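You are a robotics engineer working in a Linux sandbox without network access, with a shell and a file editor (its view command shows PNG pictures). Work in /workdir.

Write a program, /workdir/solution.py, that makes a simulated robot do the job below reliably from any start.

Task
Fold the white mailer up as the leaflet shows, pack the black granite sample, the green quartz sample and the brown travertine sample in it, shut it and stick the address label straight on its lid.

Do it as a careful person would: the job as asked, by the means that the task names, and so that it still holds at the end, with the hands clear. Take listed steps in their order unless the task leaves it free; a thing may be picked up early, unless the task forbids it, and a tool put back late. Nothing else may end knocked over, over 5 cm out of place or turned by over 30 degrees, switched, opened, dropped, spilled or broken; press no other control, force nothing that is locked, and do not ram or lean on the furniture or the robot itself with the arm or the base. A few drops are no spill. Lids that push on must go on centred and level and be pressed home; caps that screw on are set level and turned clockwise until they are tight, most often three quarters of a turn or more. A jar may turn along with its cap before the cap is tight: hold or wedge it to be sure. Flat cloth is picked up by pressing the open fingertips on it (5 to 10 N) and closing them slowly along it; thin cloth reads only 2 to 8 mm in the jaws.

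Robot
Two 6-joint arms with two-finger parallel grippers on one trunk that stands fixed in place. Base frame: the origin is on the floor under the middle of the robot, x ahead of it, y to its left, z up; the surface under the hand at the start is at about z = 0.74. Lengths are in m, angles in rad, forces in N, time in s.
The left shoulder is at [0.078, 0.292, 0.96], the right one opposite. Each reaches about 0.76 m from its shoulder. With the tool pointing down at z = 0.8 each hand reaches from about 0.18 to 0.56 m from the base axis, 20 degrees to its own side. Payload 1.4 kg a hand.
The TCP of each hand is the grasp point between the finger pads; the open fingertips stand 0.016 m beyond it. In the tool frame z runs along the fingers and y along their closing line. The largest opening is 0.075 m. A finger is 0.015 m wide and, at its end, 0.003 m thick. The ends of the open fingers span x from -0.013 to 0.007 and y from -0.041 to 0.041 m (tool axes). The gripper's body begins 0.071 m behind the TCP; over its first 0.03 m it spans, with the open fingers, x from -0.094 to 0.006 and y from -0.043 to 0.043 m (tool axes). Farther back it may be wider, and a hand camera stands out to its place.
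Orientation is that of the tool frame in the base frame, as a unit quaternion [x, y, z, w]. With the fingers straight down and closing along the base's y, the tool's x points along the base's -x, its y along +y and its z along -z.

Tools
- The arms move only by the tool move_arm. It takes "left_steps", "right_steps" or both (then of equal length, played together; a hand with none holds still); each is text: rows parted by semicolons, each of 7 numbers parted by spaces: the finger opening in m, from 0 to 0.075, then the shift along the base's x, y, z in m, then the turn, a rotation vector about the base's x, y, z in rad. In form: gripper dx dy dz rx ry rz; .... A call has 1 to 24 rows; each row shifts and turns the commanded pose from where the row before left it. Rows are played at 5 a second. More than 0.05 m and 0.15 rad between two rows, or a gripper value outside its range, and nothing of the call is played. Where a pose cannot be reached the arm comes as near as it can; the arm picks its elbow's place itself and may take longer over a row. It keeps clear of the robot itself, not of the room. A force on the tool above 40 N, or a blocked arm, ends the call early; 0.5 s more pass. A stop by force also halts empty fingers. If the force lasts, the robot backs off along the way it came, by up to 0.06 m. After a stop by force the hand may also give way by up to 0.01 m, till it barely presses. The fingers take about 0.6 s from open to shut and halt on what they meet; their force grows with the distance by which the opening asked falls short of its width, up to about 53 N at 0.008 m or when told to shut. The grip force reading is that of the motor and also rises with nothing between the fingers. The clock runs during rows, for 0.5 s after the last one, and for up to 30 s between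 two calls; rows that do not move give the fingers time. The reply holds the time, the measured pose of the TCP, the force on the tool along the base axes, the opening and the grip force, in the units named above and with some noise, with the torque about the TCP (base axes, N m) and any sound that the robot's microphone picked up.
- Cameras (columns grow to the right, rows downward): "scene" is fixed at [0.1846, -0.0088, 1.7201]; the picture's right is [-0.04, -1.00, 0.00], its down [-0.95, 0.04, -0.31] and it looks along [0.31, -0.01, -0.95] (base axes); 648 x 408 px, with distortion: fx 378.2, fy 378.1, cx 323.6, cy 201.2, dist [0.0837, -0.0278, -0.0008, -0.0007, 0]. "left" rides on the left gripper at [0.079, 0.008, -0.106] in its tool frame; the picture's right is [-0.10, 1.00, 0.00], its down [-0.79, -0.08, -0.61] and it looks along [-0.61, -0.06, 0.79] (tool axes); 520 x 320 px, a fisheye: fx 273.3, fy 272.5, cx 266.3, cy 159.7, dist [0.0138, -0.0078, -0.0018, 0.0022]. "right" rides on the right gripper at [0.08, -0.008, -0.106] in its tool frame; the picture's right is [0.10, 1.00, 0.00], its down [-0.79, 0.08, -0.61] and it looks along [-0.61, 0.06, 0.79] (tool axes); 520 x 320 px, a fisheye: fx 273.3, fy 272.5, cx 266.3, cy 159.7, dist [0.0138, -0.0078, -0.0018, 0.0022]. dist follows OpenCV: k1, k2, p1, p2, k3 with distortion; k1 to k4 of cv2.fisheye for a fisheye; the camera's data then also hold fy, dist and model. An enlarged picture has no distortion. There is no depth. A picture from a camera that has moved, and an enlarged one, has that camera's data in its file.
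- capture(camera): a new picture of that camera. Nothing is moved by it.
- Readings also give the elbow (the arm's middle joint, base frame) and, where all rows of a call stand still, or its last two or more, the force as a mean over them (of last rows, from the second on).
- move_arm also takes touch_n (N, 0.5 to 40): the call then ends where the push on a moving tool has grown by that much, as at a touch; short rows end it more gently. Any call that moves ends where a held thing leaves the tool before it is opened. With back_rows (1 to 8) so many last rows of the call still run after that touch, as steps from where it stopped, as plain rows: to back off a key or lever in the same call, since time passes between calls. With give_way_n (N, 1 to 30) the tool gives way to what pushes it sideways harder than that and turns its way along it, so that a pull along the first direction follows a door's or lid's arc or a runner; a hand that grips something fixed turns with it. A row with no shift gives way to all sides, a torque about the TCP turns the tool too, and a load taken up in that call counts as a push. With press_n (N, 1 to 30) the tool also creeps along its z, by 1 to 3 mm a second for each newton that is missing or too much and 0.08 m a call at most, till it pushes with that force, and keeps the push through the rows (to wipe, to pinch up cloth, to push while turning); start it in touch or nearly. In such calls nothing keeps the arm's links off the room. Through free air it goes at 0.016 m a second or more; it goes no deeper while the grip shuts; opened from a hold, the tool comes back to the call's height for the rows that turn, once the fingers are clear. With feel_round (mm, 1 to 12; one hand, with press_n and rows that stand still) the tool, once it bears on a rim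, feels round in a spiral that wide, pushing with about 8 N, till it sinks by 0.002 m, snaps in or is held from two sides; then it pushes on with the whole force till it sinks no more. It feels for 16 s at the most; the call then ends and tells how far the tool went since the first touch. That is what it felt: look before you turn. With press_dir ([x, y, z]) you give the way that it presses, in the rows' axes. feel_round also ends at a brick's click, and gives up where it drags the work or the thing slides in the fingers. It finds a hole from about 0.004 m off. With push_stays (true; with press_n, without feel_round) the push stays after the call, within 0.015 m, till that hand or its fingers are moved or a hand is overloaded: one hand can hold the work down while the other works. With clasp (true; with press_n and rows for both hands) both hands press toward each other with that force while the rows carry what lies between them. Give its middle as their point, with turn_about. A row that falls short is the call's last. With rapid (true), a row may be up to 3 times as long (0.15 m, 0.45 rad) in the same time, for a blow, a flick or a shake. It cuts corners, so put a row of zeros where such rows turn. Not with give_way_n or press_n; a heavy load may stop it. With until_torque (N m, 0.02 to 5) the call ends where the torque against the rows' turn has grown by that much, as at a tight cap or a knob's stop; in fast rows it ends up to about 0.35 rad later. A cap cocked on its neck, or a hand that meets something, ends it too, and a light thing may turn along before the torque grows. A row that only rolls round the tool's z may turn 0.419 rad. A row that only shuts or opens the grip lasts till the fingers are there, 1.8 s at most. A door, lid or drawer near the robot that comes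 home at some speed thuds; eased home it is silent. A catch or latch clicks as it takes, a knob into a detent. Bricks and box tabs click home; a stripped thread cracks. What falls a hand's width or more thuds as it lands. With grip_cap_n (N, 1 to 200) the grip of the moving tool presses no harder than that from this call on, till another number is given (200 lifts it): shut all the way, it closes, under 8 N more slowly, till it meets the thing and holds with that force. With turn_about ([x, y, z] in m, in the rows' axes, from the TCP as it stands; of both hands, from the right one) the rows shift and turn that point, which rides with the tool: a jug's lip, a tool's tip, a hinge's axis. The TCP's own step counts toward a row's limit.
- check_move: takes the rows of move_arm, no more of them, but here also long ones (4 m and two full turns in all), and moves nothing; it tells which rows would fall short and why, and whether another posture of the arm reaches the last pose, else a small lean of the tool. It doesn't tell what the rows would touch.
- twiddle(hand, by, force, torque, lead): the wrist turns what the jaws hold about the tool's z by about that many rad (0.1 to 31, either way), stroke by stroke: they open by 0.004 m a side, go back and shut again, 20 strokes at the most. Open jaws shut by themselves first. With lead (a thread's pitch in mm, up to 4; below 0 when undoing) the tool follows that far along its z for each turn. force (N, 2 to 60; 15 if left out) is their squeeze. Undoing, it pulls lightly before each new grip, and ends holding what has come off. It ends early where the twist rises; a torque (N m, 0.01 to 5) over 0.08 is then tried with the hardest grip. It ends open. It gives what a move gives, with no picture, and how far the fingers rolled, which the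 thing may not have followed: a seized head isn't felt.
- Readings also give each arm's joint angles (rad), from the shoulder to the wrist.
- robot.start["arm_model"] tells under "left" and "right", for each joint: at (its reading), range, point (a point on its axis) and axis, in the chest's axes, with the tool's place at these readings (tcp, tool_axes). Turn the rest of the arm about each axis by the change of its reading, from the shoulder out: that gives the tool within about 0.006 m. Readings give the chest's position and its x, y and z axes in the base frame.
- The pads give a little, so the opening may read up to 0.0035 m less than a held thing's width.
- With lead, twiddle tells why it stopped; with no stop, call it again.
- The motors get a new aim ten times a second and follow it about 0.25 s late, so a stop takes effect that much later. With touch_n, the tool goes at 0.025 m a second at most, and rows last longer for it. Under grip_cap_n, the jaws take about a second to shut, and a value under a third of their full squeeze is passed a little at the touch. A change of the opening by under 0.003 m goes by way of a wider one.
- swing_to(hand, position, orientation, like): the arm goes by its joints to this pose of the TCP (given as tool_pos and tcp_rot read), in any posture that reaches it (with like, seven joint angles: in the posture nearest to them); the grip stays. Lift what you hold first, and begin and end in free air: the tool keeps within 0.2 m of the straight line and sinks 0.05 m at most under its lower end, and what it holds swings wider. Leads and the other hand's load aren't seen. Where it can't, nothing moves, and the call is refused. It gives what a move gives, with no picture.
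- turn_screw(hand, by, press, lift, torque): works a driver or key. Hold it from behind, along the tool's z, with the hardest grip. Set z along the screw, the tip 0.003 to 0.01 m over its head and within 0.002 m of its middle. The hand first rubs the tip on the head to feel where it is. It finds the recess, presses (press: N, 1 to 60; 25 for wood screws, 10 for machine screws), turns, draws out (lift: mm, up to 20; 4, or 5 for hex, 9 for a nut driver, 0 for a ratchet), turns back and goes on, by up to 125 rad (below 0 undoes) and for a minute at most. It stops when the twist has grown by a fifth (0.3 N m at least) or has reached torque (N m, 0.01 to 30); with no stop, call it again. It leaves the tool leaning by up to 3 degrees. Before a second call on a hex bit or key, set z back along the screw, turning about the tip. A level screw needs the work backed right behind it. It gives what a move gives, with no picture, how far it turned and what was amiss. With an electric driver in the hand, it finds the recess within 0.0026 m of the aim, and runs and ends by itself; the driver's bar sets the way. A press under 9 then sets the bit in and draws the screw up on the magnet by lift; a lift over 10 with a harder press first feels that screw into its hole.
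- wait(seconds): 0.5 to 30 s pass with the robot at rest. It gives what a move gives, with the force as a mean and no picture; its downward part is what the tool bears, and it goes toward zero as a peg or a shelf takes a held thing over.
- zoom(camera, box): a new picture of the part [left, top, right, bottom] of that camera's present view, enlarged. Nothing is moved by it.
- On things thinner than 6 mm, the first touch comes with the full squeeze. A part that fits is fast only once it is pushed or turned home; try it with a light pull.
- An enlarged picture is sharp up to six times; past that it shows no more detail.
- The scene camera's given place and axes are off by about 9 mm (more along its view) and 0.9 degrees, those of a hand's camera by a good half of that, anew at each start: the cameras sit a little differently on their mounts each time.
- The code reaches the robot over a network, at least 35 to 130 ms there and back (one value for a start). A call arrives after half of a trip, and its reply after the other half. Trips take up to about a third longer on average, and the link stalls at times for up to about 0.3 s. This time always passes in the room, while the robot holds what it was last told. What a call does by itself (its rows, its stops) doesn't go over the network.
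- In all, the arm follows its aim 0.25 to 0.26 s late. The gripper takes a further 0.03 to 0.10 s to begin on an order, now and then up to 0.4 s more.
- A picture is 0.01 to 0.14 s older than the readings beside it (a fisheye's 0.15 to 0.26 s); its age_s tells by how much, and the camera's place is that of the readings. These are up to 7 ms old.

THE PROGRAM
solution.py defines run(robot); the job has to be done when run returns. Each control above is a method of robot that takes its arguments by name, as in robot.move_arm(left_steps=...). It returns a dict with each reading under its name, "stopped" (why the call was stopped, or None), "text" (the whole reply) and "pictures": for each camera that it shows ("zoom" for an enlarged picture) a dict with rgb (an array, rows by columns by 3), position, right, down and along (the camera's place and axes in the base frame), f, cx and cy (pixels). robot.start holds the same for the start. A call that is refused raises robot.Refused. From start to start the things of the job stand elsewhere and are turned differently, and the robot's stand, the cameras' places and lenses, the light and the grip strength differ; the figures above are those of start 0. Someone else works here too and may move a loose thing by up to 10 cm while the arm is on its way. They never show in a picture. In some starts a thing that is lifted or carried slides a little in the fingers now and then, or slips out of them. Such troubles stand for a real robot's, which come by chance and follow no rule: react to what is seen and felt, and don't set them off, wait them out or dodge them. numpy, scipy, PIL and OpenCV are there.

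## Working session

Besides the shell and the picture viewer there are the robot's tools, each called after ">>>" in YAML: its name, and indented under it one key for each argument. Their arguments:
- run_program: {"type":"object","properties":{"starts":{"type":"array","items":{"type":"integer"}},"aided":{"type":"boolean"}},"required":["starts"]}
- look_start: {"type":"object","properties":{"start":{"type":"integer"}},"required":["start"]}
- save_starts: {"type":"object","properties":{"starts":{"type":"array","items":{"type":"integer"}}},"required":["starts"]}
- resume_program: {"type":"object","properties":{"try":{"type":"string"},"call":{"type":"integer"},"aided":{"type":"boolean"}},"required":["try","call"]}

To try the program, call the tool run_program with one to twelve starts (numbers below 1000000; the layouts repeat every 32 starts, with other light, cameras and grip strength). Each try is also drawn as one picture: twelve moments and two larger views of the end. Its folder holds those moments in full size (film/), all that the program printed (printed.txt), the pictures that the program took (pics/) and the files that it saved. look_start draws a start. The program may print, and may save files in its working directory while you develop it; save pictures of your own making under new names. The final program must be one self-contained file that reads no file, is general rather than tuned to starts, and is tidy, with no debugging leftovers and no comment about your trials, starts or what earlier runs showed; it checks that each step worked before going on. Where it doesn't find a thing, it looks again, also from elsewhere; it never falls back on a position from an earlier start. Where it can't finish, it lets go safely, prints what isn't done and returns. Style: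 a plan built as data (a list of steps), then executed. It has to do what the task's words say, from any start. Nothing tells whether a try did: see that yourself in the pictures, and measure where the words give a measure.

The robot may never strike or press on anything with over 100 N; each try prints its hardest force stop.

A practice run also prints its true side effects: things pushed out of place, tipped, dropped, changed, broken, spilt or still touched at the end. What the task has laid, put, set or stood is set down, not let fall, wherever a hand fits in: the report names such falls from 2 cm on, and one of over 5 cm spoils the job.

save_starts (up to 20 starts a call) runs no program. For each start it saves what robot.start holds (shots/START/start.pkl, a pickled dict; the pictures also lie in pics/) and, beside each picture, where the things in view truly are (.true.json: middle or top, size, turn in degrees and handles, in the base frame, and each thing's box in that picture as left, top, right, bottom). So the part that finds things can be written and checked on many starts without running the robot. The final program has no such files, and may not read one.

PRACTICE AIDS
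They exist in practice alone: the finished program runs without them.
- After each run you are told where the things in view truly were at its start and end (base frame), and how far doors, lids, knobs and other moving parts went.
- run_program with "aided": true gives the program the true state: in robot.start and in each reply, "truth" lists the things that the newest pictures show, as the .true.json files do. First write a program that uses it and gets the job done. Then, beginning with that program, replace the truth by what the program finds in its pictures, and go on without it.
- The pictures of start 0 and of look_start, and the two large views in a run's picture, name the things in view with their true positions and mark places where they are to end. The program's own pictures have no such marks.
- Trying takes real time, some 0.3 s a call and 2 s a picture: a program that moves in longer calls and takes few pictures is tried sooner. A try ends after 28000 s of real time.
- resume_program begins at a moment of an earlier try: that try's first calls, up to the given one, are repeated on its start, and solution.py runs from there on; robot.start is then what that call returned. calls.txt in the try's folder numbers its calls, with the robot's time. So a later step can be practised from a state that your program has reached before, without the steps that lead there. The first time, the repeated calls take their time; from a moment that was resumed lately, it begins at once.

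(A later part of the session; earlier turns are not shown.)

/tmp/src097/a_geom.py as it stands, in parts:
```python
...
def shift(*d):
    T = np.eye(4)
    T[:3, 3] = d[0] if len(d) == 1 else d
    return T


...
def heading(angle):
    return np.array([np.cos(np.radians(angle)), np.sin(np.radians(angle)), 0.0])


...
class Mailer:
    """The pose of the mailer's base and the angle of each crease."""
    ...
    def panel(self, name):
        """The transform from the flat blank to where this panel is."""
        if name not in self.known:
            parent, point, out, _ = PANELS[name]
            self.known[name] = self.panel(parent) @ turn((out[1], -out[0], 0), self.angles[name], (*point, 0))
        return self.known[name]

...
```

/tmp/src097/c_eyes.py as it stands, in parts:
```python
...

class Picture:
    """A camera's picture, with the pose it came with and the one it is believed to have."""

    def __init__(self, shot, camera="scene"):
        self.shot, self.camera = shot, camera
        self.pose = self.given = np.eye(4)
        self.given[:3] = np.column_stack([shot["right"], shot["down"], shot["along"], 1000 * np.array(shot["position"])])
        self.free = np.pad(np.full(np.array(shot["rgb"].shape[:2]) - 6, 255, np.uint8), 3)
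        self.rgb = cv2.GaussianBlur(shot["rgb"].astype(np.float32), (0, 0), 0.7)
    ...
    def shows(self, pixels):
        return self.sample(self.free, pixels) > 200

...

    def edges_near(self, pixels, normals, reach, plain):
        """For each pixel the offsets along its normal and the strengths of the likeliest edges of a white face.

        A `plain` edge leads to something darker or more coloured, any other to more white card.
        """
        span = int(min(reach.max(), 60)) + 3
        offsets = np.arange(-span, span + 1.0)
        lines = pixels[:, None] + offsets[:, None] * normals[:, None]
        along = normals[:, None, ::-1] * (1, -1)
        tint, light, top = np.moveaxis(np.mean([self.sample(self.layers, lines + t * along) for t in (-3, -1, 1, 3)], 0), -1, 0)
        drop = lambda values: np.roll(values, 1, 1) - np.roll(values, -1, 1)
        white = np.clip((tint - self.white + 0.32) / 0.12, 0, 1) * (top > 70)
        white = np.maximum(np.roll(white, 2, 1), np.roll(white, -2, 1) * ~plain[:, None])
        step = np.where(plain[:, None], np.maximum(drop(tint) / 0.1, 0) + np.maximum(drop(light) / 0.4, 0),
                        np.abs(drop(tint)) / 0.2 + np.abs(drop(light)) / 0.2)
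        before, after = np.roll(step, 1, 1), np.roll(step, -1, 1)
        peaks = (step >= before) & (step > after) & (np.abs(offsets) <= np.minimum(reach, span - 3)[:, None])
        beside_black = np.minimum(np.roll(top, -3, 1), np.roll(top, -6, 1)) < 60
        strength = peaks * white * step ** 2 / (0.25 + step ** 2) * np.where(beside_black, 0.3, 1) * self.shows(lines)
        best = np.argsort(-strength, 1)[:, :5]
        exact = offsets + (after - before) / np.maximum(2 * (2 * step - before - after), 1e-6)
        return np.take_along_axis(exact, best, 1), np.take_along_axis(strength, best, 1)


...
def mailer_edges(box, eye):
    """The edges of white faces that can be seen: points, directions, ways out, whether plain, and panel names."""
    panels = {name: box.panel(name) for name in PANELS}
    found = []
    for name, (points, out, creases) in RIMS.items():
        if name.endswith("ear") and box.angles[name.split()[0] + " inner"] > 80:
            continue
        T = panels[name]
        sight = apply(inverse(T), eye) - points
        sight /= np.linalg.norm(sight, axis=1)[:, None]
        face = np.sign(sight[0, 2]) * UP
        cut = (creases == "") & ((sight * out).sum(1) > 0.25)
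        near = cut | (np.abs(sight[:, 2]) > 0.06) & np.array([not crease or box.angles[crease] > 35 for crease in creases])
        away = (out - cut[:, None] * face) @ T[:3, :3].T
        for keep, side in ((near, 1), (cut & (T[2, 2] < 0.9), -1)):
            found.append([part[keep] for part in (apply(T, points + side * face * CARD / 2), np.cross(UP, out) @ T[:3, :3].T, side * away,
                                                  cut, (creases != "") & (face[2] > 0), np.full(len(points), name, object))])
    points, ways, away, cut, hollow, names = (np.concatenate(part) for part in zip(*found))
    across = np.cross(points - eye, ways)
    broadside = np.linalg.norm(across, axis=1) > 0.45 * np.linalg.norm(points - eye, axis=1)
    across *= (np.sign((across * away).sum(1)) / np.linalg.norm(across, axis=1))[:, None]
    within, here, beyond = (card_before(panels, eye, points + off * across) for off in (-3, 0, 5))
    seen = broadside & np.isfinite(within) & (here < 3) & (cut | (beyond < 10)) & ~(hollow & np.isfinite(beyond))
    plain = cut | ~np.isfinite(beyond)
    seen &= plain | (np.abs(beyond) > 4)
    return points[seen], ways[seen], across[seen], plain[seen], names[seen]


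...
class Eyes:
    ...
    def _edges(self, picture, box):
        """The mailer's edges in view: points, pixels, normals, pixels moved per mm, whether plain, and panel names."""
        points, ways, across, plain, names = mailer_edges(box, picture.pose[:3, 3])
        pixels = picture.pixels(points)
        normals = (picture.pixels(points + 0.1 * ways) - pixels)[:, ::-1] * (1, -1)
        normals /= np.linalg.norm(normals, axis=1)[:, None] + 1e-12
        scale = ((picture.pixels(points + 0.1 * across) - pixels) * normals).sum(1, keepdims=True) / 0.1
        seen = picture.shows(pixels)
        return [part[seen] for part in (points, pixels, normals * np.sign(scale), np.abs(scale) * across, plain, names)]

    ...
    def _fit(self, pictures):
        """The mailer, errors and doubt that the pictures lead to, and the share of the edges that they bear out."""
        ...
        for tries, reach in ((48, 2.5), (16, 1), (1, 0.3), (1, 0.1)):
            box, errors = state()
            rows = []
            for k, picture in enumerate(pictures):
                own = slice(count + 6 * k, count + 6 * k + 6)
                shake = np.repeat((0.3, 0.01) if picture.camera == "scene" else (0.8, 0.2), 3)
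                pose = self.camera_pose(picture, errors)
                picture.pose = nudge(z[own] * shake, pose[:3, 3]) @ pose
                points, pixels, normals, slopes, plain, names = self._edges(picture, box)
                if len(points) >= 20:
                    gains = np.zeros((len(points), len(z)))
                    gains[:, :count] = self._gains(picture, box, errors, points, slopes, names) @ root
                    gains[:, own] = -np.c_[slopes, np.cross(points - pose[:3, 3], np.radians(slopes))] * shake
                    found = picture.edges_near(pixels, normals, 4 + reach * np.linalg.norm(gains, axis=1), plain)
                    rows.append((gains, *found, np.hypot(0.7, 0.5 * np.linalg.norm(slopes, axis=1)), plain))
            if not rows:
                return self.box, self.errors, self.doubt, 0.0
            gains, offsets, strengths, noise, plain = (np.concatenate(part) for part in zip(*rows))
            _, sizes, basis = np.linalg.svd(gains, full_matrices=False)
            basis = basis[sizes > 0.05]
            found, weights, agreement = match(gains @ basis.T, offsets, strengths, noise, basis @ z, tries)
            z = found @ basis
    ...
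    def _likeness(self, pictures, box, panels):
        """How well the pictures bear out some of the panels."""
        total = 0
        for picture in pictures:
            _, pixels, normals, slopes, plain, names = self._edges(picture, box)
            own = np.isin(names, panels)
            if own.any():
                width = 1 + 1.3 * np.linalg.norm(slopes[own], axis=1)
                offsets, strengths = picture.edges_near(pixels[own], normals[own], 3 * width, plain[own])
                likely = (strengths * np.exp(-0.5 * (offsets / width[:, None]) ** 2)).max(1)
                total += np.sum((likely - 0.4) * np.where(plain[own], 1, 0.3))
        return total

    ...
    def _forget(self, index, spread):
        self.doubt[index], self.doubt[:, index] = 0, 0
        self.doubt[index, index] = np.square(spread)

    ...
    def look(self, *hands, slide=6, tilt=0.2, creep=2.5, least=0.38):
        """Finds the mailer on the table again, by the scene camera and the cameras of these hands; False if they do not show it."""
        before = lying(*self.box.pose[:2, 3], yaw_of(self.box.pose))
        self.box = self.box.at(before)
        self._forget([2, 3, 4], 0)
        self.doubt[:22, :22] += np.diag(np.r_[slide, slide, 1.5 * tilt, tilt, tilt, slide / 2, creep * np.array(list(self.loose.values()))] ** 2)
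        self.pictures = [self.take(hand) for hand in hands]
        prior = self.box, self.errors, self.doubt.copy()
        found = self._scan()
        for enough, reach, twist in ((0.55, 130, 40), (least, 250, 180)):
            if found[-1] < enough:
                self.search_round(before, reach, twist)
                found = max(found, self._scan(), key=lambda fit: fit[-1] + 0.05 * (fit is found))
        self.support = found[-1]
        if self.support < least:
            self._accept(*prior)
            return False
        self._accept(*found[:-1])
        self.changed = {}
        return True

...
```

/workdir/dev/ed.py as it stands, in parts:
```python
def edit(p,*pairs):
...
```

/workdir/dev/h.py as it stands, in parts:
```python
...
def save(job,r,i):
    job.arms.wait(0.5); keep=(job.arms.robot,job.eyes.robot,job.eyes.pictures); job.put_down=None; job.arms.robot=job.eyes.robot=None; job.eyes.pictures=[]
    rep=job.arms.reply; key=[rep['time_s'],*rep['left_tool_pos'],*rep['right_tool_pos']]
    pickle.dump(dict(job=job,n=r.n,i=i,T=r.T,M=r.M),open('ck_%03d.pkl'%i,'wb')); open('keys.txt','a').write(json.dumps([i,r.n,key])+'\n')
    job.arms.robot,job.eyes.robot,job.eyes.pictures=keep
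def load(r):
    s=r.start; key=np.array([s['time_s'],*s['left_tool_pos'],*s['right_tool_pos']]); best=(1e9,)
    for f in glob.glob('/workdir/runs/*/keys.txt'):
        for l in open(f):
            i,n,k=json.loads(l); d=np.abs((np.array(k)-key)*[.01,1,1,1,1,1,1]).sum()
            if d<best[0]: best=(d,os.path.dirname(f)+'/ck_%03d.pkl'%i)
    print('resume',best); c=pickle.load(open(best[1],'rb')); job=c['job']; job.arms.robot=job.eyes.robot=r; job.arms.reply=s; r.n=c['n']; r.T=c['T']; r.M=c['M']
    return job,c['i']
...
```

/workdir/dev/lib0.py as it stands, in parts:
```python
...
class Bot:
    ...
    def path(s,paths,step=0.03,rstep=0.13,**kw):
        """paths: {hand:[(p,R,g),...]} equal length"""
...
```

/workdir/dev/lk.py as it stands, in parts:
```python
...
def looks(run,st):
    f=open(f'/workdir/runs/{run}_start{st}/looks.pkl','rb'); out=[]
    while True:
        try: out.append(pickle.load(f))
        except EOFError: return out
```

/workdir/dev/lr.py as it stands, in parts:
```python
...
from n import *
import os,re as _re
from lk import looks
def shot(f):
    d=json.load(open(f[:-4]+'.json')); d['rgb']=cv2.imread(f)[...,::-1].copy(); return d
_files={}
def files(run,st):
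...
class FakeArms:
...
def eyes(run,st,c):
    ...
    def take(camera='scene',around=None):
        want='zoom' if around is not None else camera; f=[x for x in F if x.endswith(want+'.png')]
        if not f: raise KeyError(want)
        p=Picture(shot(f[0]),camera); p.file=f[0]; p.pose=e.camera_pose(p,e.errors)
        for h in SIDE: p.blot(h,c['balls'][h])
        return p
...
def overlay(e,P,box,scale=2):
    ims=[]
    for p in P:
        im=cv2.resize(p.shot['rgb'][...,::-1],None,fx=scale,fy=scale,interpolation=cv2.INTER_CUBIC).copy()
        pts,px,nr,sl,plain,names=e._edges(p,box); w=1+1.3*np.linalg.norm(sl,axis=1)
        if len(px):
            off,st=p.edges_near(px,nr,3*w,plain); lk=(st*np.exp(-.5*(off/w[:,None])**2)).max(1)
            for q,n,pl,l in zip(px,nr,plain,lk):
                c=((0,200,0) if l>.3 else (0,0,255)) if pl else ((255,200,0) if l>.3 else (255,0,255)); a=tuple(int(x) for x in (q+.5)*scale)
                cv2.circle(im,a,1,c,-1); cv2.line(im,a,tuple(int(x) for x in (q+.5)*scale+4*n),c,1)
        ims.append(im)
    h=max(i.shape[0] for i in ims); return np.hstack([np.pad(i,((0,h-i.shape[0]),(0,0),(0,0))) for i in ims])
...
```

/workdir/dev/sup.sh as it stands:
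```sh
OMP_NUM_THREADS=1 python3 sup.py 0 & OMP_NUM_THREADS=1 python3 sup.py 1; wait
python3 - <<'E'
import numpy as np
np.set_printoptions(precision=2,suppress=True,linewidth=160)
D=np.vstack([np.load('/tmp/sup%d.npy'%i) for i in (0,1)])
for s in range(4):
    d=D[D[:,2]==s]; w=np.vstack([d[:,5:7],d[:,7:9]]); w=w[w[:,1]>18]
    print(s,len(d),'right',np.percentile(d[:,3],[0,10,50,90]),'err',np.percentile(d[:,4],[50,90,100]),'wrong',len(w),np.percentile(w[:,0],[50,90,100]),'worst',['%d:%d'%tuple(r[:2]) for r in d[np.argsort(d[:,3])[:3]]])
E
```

View /tmp/v.png

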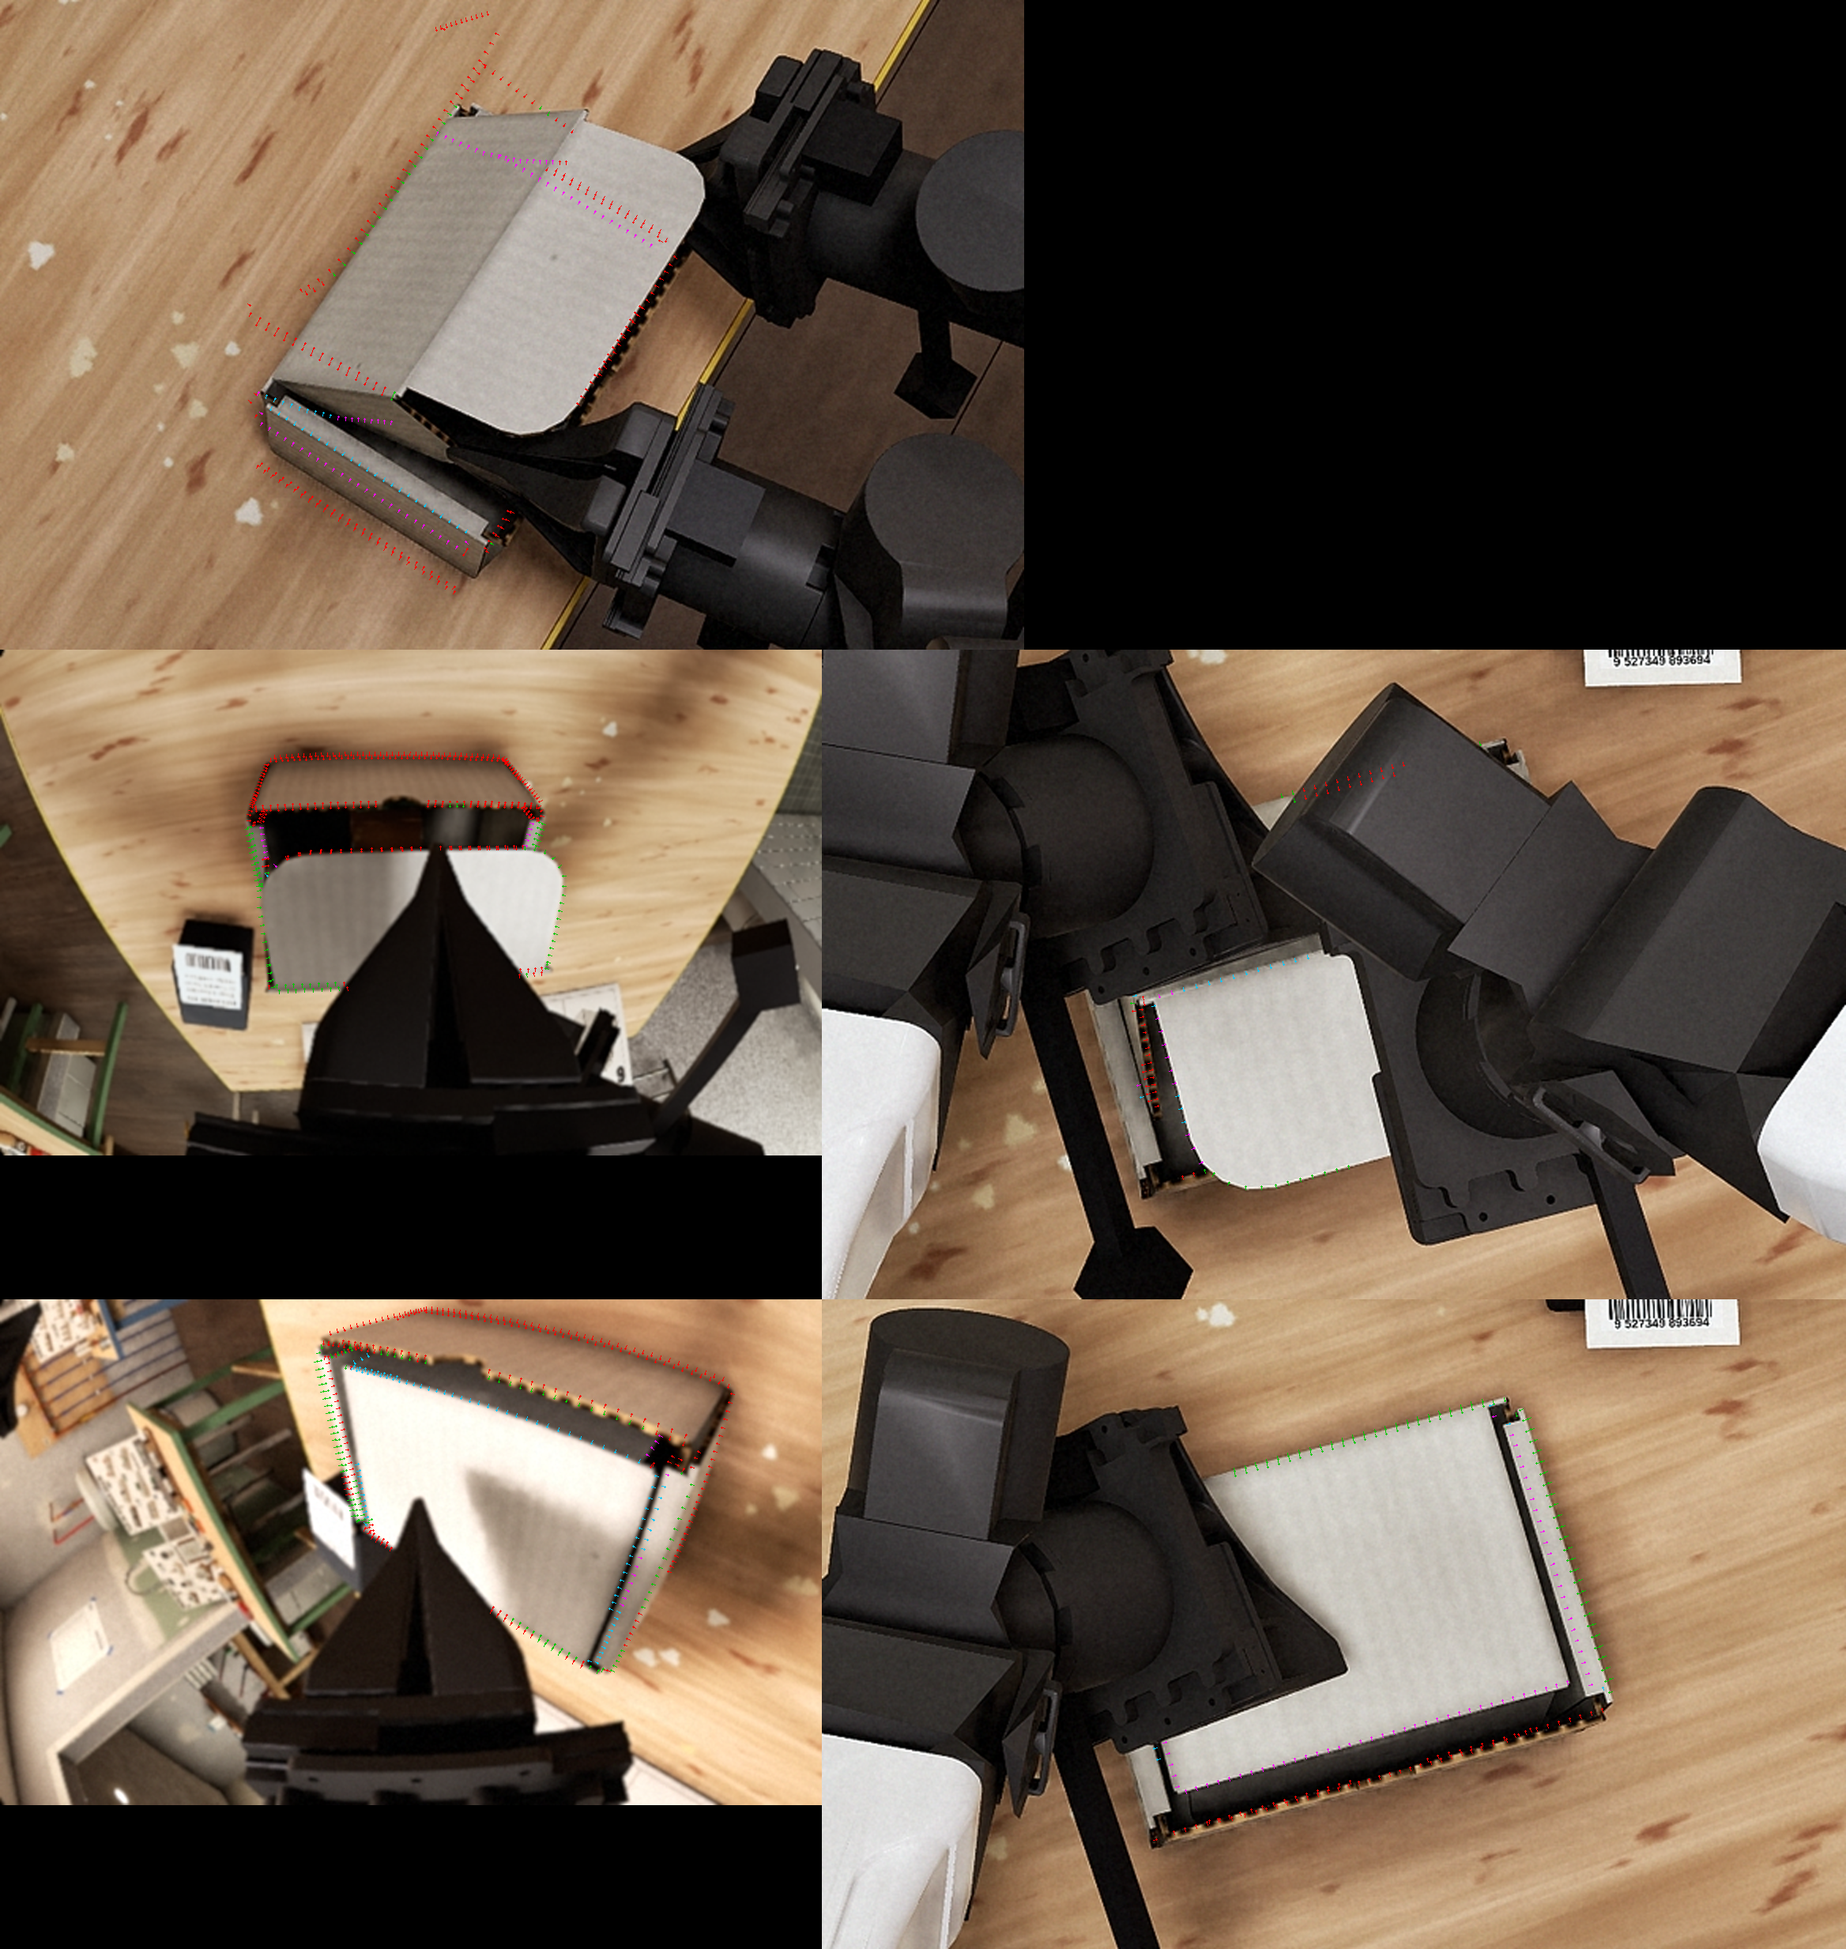

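```bash
cd /workdir; python3 dev/bx.py 097 96 402 421
```

```text
402 L(-158 78 192) d(0 0 -1 0) F(0 -1 0) g30.5 | front=84 back=86 flap=34 LO=90 LT=80 LI=100 LBE=90 LFE=90 RO=90 RT=90 RI=90 RBE=89 RFE=89 P=413 -64 742 -89 0 0
403 L(-111 75 148) d(-2 1 -1 0) F(-1 1 2) g30.5 R(125 72 150) d(2 -1 0 0) F(0 -1 0) g30.1 |
404 L(-112 74 148) d(-2 1 -1 0) F(-1 -1 2) g1.8 R(125 72 150) d(2 0 -1 0) F(1 2 0) g1.8 |
406 L(-65 28 152) d(-5 8 2 2) F(-2 2 1) g1.9 R(73 26 156) d(-5 5 6 4) F(7 -3 8) g3 | lid=4 flap=31 LW=95 RW=87 P=421 -61 746 -90 0 -2
407 L(-57 -15 106) d(-6 6 1 3) F(-2 8 2) g1.9 R(80 -18 108) d(-7 0 2 3) F(4 -7 7) g2.9 | LW=98 P=418 -53 742 -91 0 0
413 look  0.28 FAILED (417 -53 -91) err (5 -18 2) front:-3? lid:+36? flap:+5? LT:+8 LI:-8 LW:-8 1.8s
413 TROUBLE the mailer is not in sight start_wings:79 look:54 require:11
413 L(-57 -15 106) d(-6 6 1 3) F(-4 9 2) g1.8 R(80 -17 108) d(-7 0 2 4) F(3 -6 2) g2.8 | RW=89
415 L(-60 -20 106) d(0 0 0 0) F(-1 0 0) g15.8 | LW=89 P=421 -56 742 -93 0 0
416 L(-48 -71 140) d(5 -2 -5 0) F(2 2 -2) g15.8 | lid=40 flap=28
417 R(83 -18 106) d(3 0 -1 1) F(0 0 0) g16 | lid=21 LW=81 RW=80
418 R(90 -64 158) d(6 -1 0 2) F(1 0 -2) g16 |
419 L(-488 -168 180) d(1 -1 1 0) F(-1 0 0) g15.8 |
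420 R(390 -122 178) d(0 -1 -1 0) F(-2 -2 -1) g16 |
421 look  0.56  (421 -57 -93) err (3 -6 0) front:-3 LT:+8? LI:-8? 1.5s
421 == 100 place_box cpu66 wall1718
```

```bash
cd /workdir/dev; cat sup.py; cat lk.py | head -30; cat n.py | head -40; nproc
```

```text
"""support of right and wrong fits: python3 sup.py part"""
from lr import *
ST=[64,65,66,68,69,70,71,72,74,77,79]; part=int(sys.argv[1]); out=[]
for st in ST[part::2]:
    C=[c for c in looks('096',st) if c['M'].angles['flap']>-10 and c['M'].angles['lid']>-10]
    for i,c in enumerate(C):
        A=c['M'].angles; stage=0 if A['right inner']<80 else 1 if A['left inner']<80 else 2 if A['left wing']<30 else 3
        if stage<2 and i%5 or stage==2 and i%2: continue
        e=eyes('096',st,c); rng=np.random.default_rng(i); M=c['M']; P=[e.take(h) for h in c['hands']]+[e.take(around=1)]; d0=e.doubt.copy(); res=[]
        for k in range(3):
            off=heading(rng.uniform(0,360))*(rng.uniform(35,90) if k else 5); e.doubt=d0.copy()
            e.box=Mailer(shift(off)@M.pose,M.angles); e._forget(np.arange(22),[7,7,.5,.3,.3,3]+[1.5]*16)
            f=e._fit(P); res+=[f[-1],np.linalg.norm((f[0].pose-M.pose)[:2,3])]
        out.append([st,c['n'],stage,*res])
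np.save('/tmp/sup%d.npy'%part,out)
from n import *
def looks(run,st):
    f=open(f'/workdir/runs/{run}_start{st}/looks.pkl','rb'); out=[]
    while True:
        try: out.append(pickle.load(f))
        except EOFError: return out
import sys,glob,pickle,json,time
for _f in sorted(glob.glob('/workdir/src/[a-y]_*.py')): exec(compile(open(_f).read(),_f,'exec'))
np.set_printoptions(precision=1,suppress=True,linewidth=200)
_s=open('/workdir/dev/aid.py').read(); _s=_s[_s.index('NAMES='):].replace('def posed','def _posed')
exec(_s)
BOXED_={'front':85,'back':88,'right front ear':90,'right back ear':90,'left front ear':90,'left back ear':90,'right outer':90,'right top':88,'right inner':92,'left outer':90,'left top':93,'left inner':86}
def down(x,y,z): return frame((x,y,z),-UP,EY)
2
```

```bash
cd /workdir/dev; cat > sup.py <<'E'
"""support of right and wrong fits: python3 sup.py part"""
from lr import *
ST=[96,97,99,100,102,103,104,107,108,109,110]; part=int(sys.argv[1]); out=[]
for st in ST[part::2]:
    C=[c for c in looks('097',st) if c['M'].angles['flap']>-10 and c['M'].angles['lid']>-10]
    for i,c in enumerate(C):
        A=c['M'].angles; stage=0 if A['right inner']<80 else 1 if A['left inner']<80 else 2 if A['left wing']<30 else 3
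        if stage<2 and i%4 or stage==2 and i%2: continue
        e=eyes('097',st,c); rng=np.random.default_rng(i); M=c['M']; P=[e.take(h) for h in c['hands']]+[e.take(around=1)]; d0=e.doubt.copy(); res=[]
        ang={k:(M.angles[k] if abs(M.angles[k]-c['got'].angles[k])<12 or k in c['seen'] else c['got'].angles[k]) for k in CREASES}
        for k in range(3):
            off=heading(rng.uniform(0,360))*(rng.uniform(35,90) if k else 5); e.doubt=d0.copy()
            e.box=Mailer(shift(off)@M.pose,ang); e._forget(np.arange(22),[7,7,.5,.3,.3,3]+[1.5]*16)
            f=e._fit(P); res+=[f[-1],np.linalg.norm((f[0].pose-(M.pose if k else c['got'].pose))[:2,3])]
            if k==0: ea=np.mean([abs(f[0].angles[n]-M.angles[n]) for n in ENDS])
        out.append([st,c['n'],stage,*res,ea])
np.save('/tmp/sup%d.npy'%part,out)
E
sed -i "s/'wrong',len(w)/'ang %.2f'%d[:,9].mean(),'wrong',len(w)/" sup.sh; time bash sup.sh
```

```text
0 58 right [0.56 0.67 0.87 0.94] err [1.55 2.63 3.09] ang 0.86 wrong 103 [0.09 0.15 0.33] worst ['110:258', '110:277', '96:219']
1 12 right [0.64 0.65 0.69 0.74] err [1.76 2.6  3.06] ang 0.44 wrong 22 [0.15 0.18 0.19] worst ['102:348', '110:376', '108:295']
2 48 right [0.4  0.46 0.63 0.8 ] err [1.95 3.27 4.39] ang 0.59 wrong 96 [0.14 0.33 0.46] worst ['103:368', '103:411', '103:426']
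3 79 right [0.24 0.38 0.52 0.67] err [ 2.05  5.9  14.86] ang 0.84 wrong 155 [0.13 0.26 0.35] worst ['103:520', '103:572', '104:570']
real	1m17.454s
user	2m30.724s
sys	0m0.665s
```

```bash
cd /workdir; cat dev/ed.py; python3 - <<'E'
import sys; sys.path.insert(0,'dev')
from ed import edit
edit('src/c_eyes.py',
('def edges_near(self, pixels, normals, reach, plain):','def edges_near(self, pixels, normals, reach, plain, steep):'),
('''A `plain` edge leads to something darker or more coloured, any other to more white card.
''','''A `plain` edge leads to something darker or more coloured, any other to more white card.
        A `steep` face may lie in the shade and take on the table's colour.
'''),
('''        white = np.clip((tint - self.white + 0.32) / 0.12, 0, 1) * (top > 70)
''','''        white = np.clip((tint - self.white + 0.32) / 0.12, 0, 1) * (top > 70)
        white = np.maximum(white, SH[0] * steep[:, None] * np.clip((tint - self.white + SH[1]) / 0.12, 0, 1) * (top > SH[2]))
'''),
('''np.maximum(drop(tint) / 0.1, 0) + np.maximum(drop(light) / 0.4, 0),''','''np.maximum(drop(tint) / 0.1, 0) + np.maximum(drop(light) / 0.4, -drop(light) * SH[3] * steep[:, None]),'''),
('''        seen = picture.shows(pixels)
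        return [part[seen] for part in (points, pixels, normals * np.sign(scale), np.abs(scale) * across, plain, names)]''',
'''        seen, steep = picture.shows(pixels), np.isin(names, [name for name in PANELS if abs(box.panel(name)[2, 2]) < 0.5])
        return [part[seen] for part in (points, pixels, normals * np.sign(scale), np.abs(scale) * across, plain, steep, names)]'''),
('whether plain, and panel names."""\n        points, ways, across, plain, names = mailer_edges','whether plain or steep, and panel names."""\n        points, ways, across, plain, names = mailer_edges'),
('points, pixels, normals, slopes, plain, names = self._edges(picture, box)','points, pixels, normals, slopes, plain, steep, names = self._edges(picture, box)'),
('4 + reach * np.linalg.norm(gains, axis=1), plain)','4 + reach * np.linalg.norm(gains, axis=1), plain, steep)'),
('_, pixels, normals, slopes, plain, names = self._edges(picture, box)','_, pixels, normals, slopes, plain, steep, names = self._edges(picture, box)'),
('3 * width, plain[own])','3 * width, plain[own], steep[own])'),
('class Picture:','import os\nSH = eval(os.environ.get("SH", "0.6,0.65,50,2.5"))\n\n\nclass Picture:'))
edit('dev/lr.py',('pts,px,nr,sl,plain,names=e._edges','pts,px,nr,sl,plain,steep,names=e._edges'),('3*w,plain)','3*w,plain,steep)'))
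E
cd dev; for s in 0.6,0.65,50,2.5 0.6,0.65,50,0 0.5,0.55,60,1.5; do echo $s; SH=$s bash sup.sh; done
```

```text
def edit(p,*pairs):
    p='/workdir/'+p; s=open(p).read()
    for a,b in pairs:
        if isinstance(a,tuple):
            i=s.index(a[0]); j=s.index(a[1],i) if a[1] else len(s); s=s[:i]+b+s[j:]
        else:
            assert s.count(a)==1,(p,a,s.count(a)); s=s.replace(a,b)
    open(p,'w').write(s)
0.6,0.65,50,2.5
0 58 right [0.68 0.75 0.9  0.95] err [1.54 2.6  3.09] ang 0.86 wrong 105 [0.13 0.22 0.28] worst ['110:277', '102:308', '102:287']
1 12 right [0.66 0.71 0.77 0.85] err [1.76 2.63 3.17] ang 0.25 wrong 22 [0.19 0.26 0.35] worst ['110:376', '110:330', '108:295']
2 48 right [0.53 0.58 0.72 0.83] err [1.96 3.2  7.78] ang 0.50 wrong 95 [0.19 0.33 0.52] worst ['97:327', '100:495', '103:411']
3 79 right [0.41 0.49 0.57 0.66] err [ 2.01  4.95 13.8 ] ang 0.68 wrong 157 [0.16 0.29 0.41] worst ['104:570', '104:534', '103:520']
0.6,0.65,50,0
0 58 right [0.63 0.7  0.89 0.94] err [1.55 2.59 3.09] ang 0.87 wrong 104 [0.11 0.2  0.28] worst ['110:258', '110:277', '96:219']
1 12 right [0.61 0.67 0.73 0.77] err [1.7  2.57 3.08] ang 0.26 wrong 23 [0.16 0.2  0.25] worst ['110:376', '110:330', '108:295']
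2 48 right [0.45 0.54 0.69 0.82] err [1.95 3.21 7.86] ang 0.54 wrong 96 [0.17 0.31 0.5 ] worst ['97:327', '103:368', '103:411']
3 79 right [0.38 0.46 0.54 0.66] err [ 1.98  5.18 14.77] ang 0.67 wrong 157 [0.16 0.28 0.42] worst ['96:413', '104:570', '104:534']
0.5,0.55,60,1.5
0 58 right [0.66 0.73 0.89 0.95] err [1.55 2.59 3.09] ang 0.86 wrong 105 [0.11 0.2  0.34] worst ['110:277', '102:308', '110:258']
1 12 right [0.63 0.69 0.75 0.82] err [1.7  2.62 3.01] ang 0.25 wrong 22 [0.16 0.23 0.24] worst ['110:376', '110:330', '108:295']
2 48 right [0.49 0.54 0.68 0.82] err [1.95 3.15 7.86] ang 0.52 wrong 96 [0.17 0.31 0.51] worst ['97:327', '103:411', '103:368']
3 79 right [0.39 0.46 0.55 0.66] err [ 2.05  5.74 14.21] ang 0.70 wrong 156 [0.15 0.27 0.38] worst ['96:413', '104:534', '104:570']
```

```bash
cd /workdir/dev; for s in 0.8,0.75,40,2.5 0.6,0.8,40,4; do echo $s; SH=$s bash sup.sh; done; python3 - <<'E'
import numpy as np
np.set_printoptions(precision=2,suppress=True,linewidth=160)
D=np.vstack([np.load('/tmp/sup%d.npy'%i) for i in (0,1)])
print(D[(D[:,4]>6)|(D[:,5]>.38)&(D[:,6]>18)|(D[:,7]>.38)&(D[:,8]>18)])
E
python3 lr.py 097 104:570 104:534
```

```text
0.8,0.75,40,2.5
0 58 right [0.7  0.78 0.9  0.95] err [1.54 2.6  3.09] ang 0.88 wrong 106 [0.15 0.24 0.33] worst ['110:277', '102:308', '99:244']
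1 12 right [0.73 0.74 0.78 0.86] err [1.8  2.61 3.26] ang 0.25 wrong 22 [0.21 0.26 0.43] worst ['110:376', '108:295', '110:330']
2 48 right [0.55 0.62 0.75 0.84] err [1.86 3.23 7.73] ang 0.50 wrong 95 [0.21 0.33 0.55] worst ['97:327', '100:495', '97:376']
3 79 right [0.46 0.54 0.62 0.71] err [ 2.    4.84 13.75] ang 0.67 wrong 157 [0.19 0.31 0.44] worst ['96:413', '108:441', '104:534']
0.6,0.8,40,4
0 58 right [0.69 0.78 0.9  0.96] err [1.55 2.58 3.09] ang 0.86 wrong 105 [0.15 0.25 0.33] worst ['102:308', '110:277', '102:287']
1 12 right [0.72 0.73 0.8  0.87] err [1.89 2.65 3.36] ang 0.23 wrong 23 [0.2  0.28 0.43] worst ['110:330', '110:376', '102:348']
2 48 right [0.56 0.61 0.75 0.85] err [1.86 3.29 7.72] ang 0.47 wrong 95 [0.22 0.35 0.55] worst ['100:495', '97:327', '103:411']
3 79 right [0.42 0.49 0.6  0.77] err [ 1.94  5.32 13.75] ang 0.82 wrong 157 [0.18 0.3  0.48] worst ['104:570', '108:441', '104:534']
[[ 96.   382.     2.     0.77   0.59   0.24  64.93   0.47  34.04   0.68]
 [ 96.   413.     3.     0.48  13.75   0.33  48.97   0.1   72.81   0.03]
 [ 99.   382.     2.     0.9    1.63   0.42  35.16   0.21  72.56   1.92]
 [ 99.   396.     2.     0.84   1.86   0.39  46.61   0.2   75.02   0.48]
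 [104.   311.     1.     0.75   2.66   0.43  20.67   0.17  61.     0.29]
 [108.   521.     3.     0.69   7.2    0.03  86.31   0.07  69.55   0.82]
 [108.   557.     3.     0.48   8.58   0.15  88.79   0.24  39.41   0.13]
 [108.   596.     3.     0.69   8.16   0.29  32.28   0.24  80.64   0.94]
 [100.   548.     3.     0.65   1.85   0.42  52.02   0.09  79.83   0.72]
 [103.   368.     2.     0.61   7.72   0.17  34.28   0.27  55.42   0.35]
 [103.   443.     2.     0.74   3.02   0.21  77.39   0.41  37.13   0.91]
 [103.   447.     2.     0.83   3.96   0.52  31.06   0.26  73.9    0.69]
 [107.   566.     2.     0.86   1.86   0.55  29.24   0.13  78.4    0.16]
 [107.   771.     3.     0.81   8.22   0.23  46.26   0.09  87.97   2.91]
 [109.   557.     2.     0.84   2.46   0.42  26.61   0.31  76.14   0.28]
 [109.   709.     3.     0.62   4.54   0.16  79.67   0.48  23.75   0.47]]
104:570 0.34 (-4.7 -3.6 0.1 0.1 -0.1 -0.3)
104:534 0.41 (-4.9 -3.9 -0.0 0.1 0.0 -0.4)
```

View /tmp/v.png

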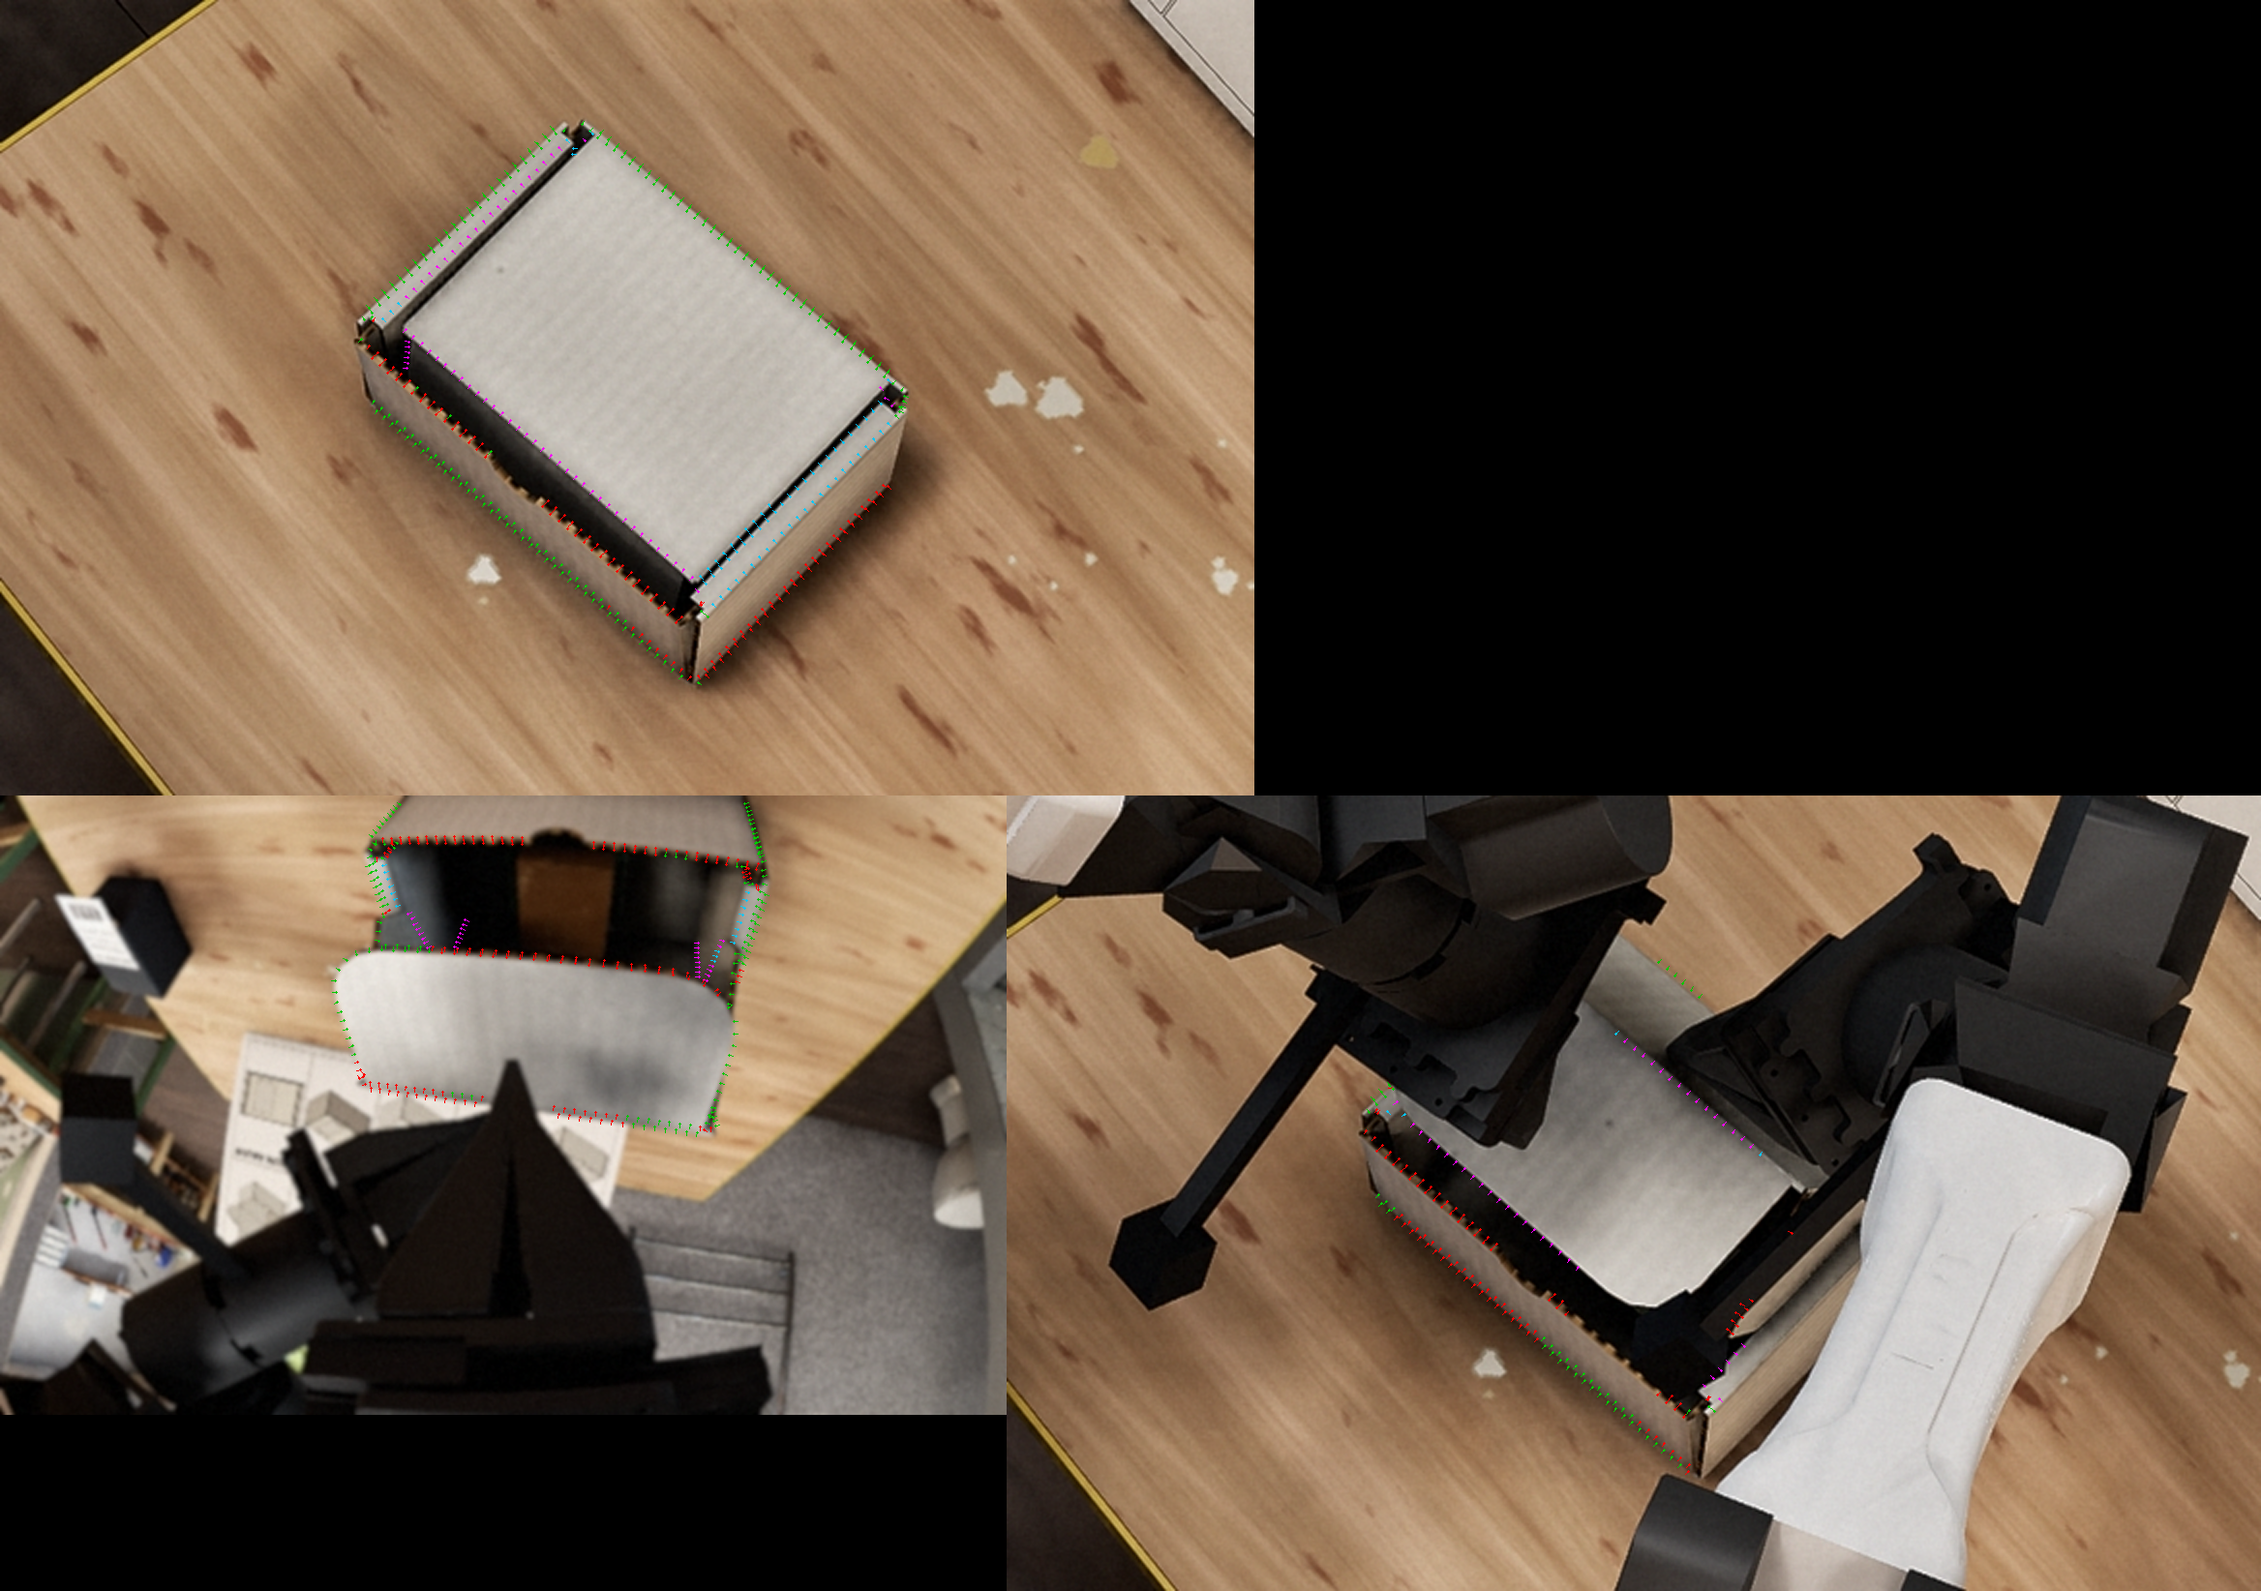

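```bash
cd /workdir; python3 - <<'E'
import sys; sys.path.insert(0,'dev')
from ed import edit
edit('src/c_eyes.py',('import os\nSH = eval(os.environ.get("SH", "0.6,0.65,50,2.5"))\n\n\n',''),
('SH[0] * steep[:, None] * np.clip((tint - self.white + SH[1]) / 0.12, 0, 1) * (top > SH[2]))','0.8 * steep[:, None] * np.clip((tint - self.white + 0.75) / 0.12, 0, 1) * (top > 40))'),
('np.maximum(drop(light) / 0.4, -drop(light) * SH[3] * steep[:, None]),','np.maximum(drop(light), -drop(light) * steep[:, None]) / 0.4,'),
('((0.55, 130, 40)','((0.6, 130, 40)'))
E
for s in 96 97 99 100 102 103 104 105 107 108 109 110; do echo -n "$s: "; awk '/== 51 lock_side/{f=1} /== 60/{f=0} f&&/look/' runs/097_start$s/log.txt | head -9 | sed -E 's/^\[([0-9]+) [0-9]+s\] look ([lr]*) .*front=([0-9]+) back=([0-9]+).*\| err \([^)]*\)( front:([-+0-9]+))?.*/\2:\3\6\/\4/' | tr '\n' ' '; echo; done
```

```text
96: l:69/64 r:83+5/64 :83+3/63 r:85/87 r:85/87 
97: l:71/64 r:84/64 :84+3/87 r:88/87 r:88/87 
99: l:71/65 r:84/65 :84/64 :84/64 :84/64 :84/64 :84/64 r:91-7/87 r:91/87 
100: l:70/64 r:91-6/64 :91-6/64 r:89/87 r:89/87 
102: l:70/65 r:93/65 :93/65 :93-4/65 r:87/87 r:87/87 
103: l:70/65 r:81/65 :81+5/87 r:86/87 r:86/87 
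104: l:70/64 r:87/64 :87/63 :87/63 r:89/86 r:89/86 
105: l:71/64 r:87/64 :87/86 r:90/86 r:91/68 r:91/68 :90-3/78 r:92-7/77 r:92-7/77 
107: l:70/64 r:86/64 :86/86 r:90/86 r:90/86 
108: l:71/63 r:85/63 :85+2/63 r:89/87 r:89/87 
109: l:70/64 r:90+3/64 :90/86 :90-2/86 r:86/86 r:86/86 
110: l:73+16/63 r:87/63 :87/86 r:87+4/86 r:87+6/69 :87/86 r:87/86 r:86/86 
```

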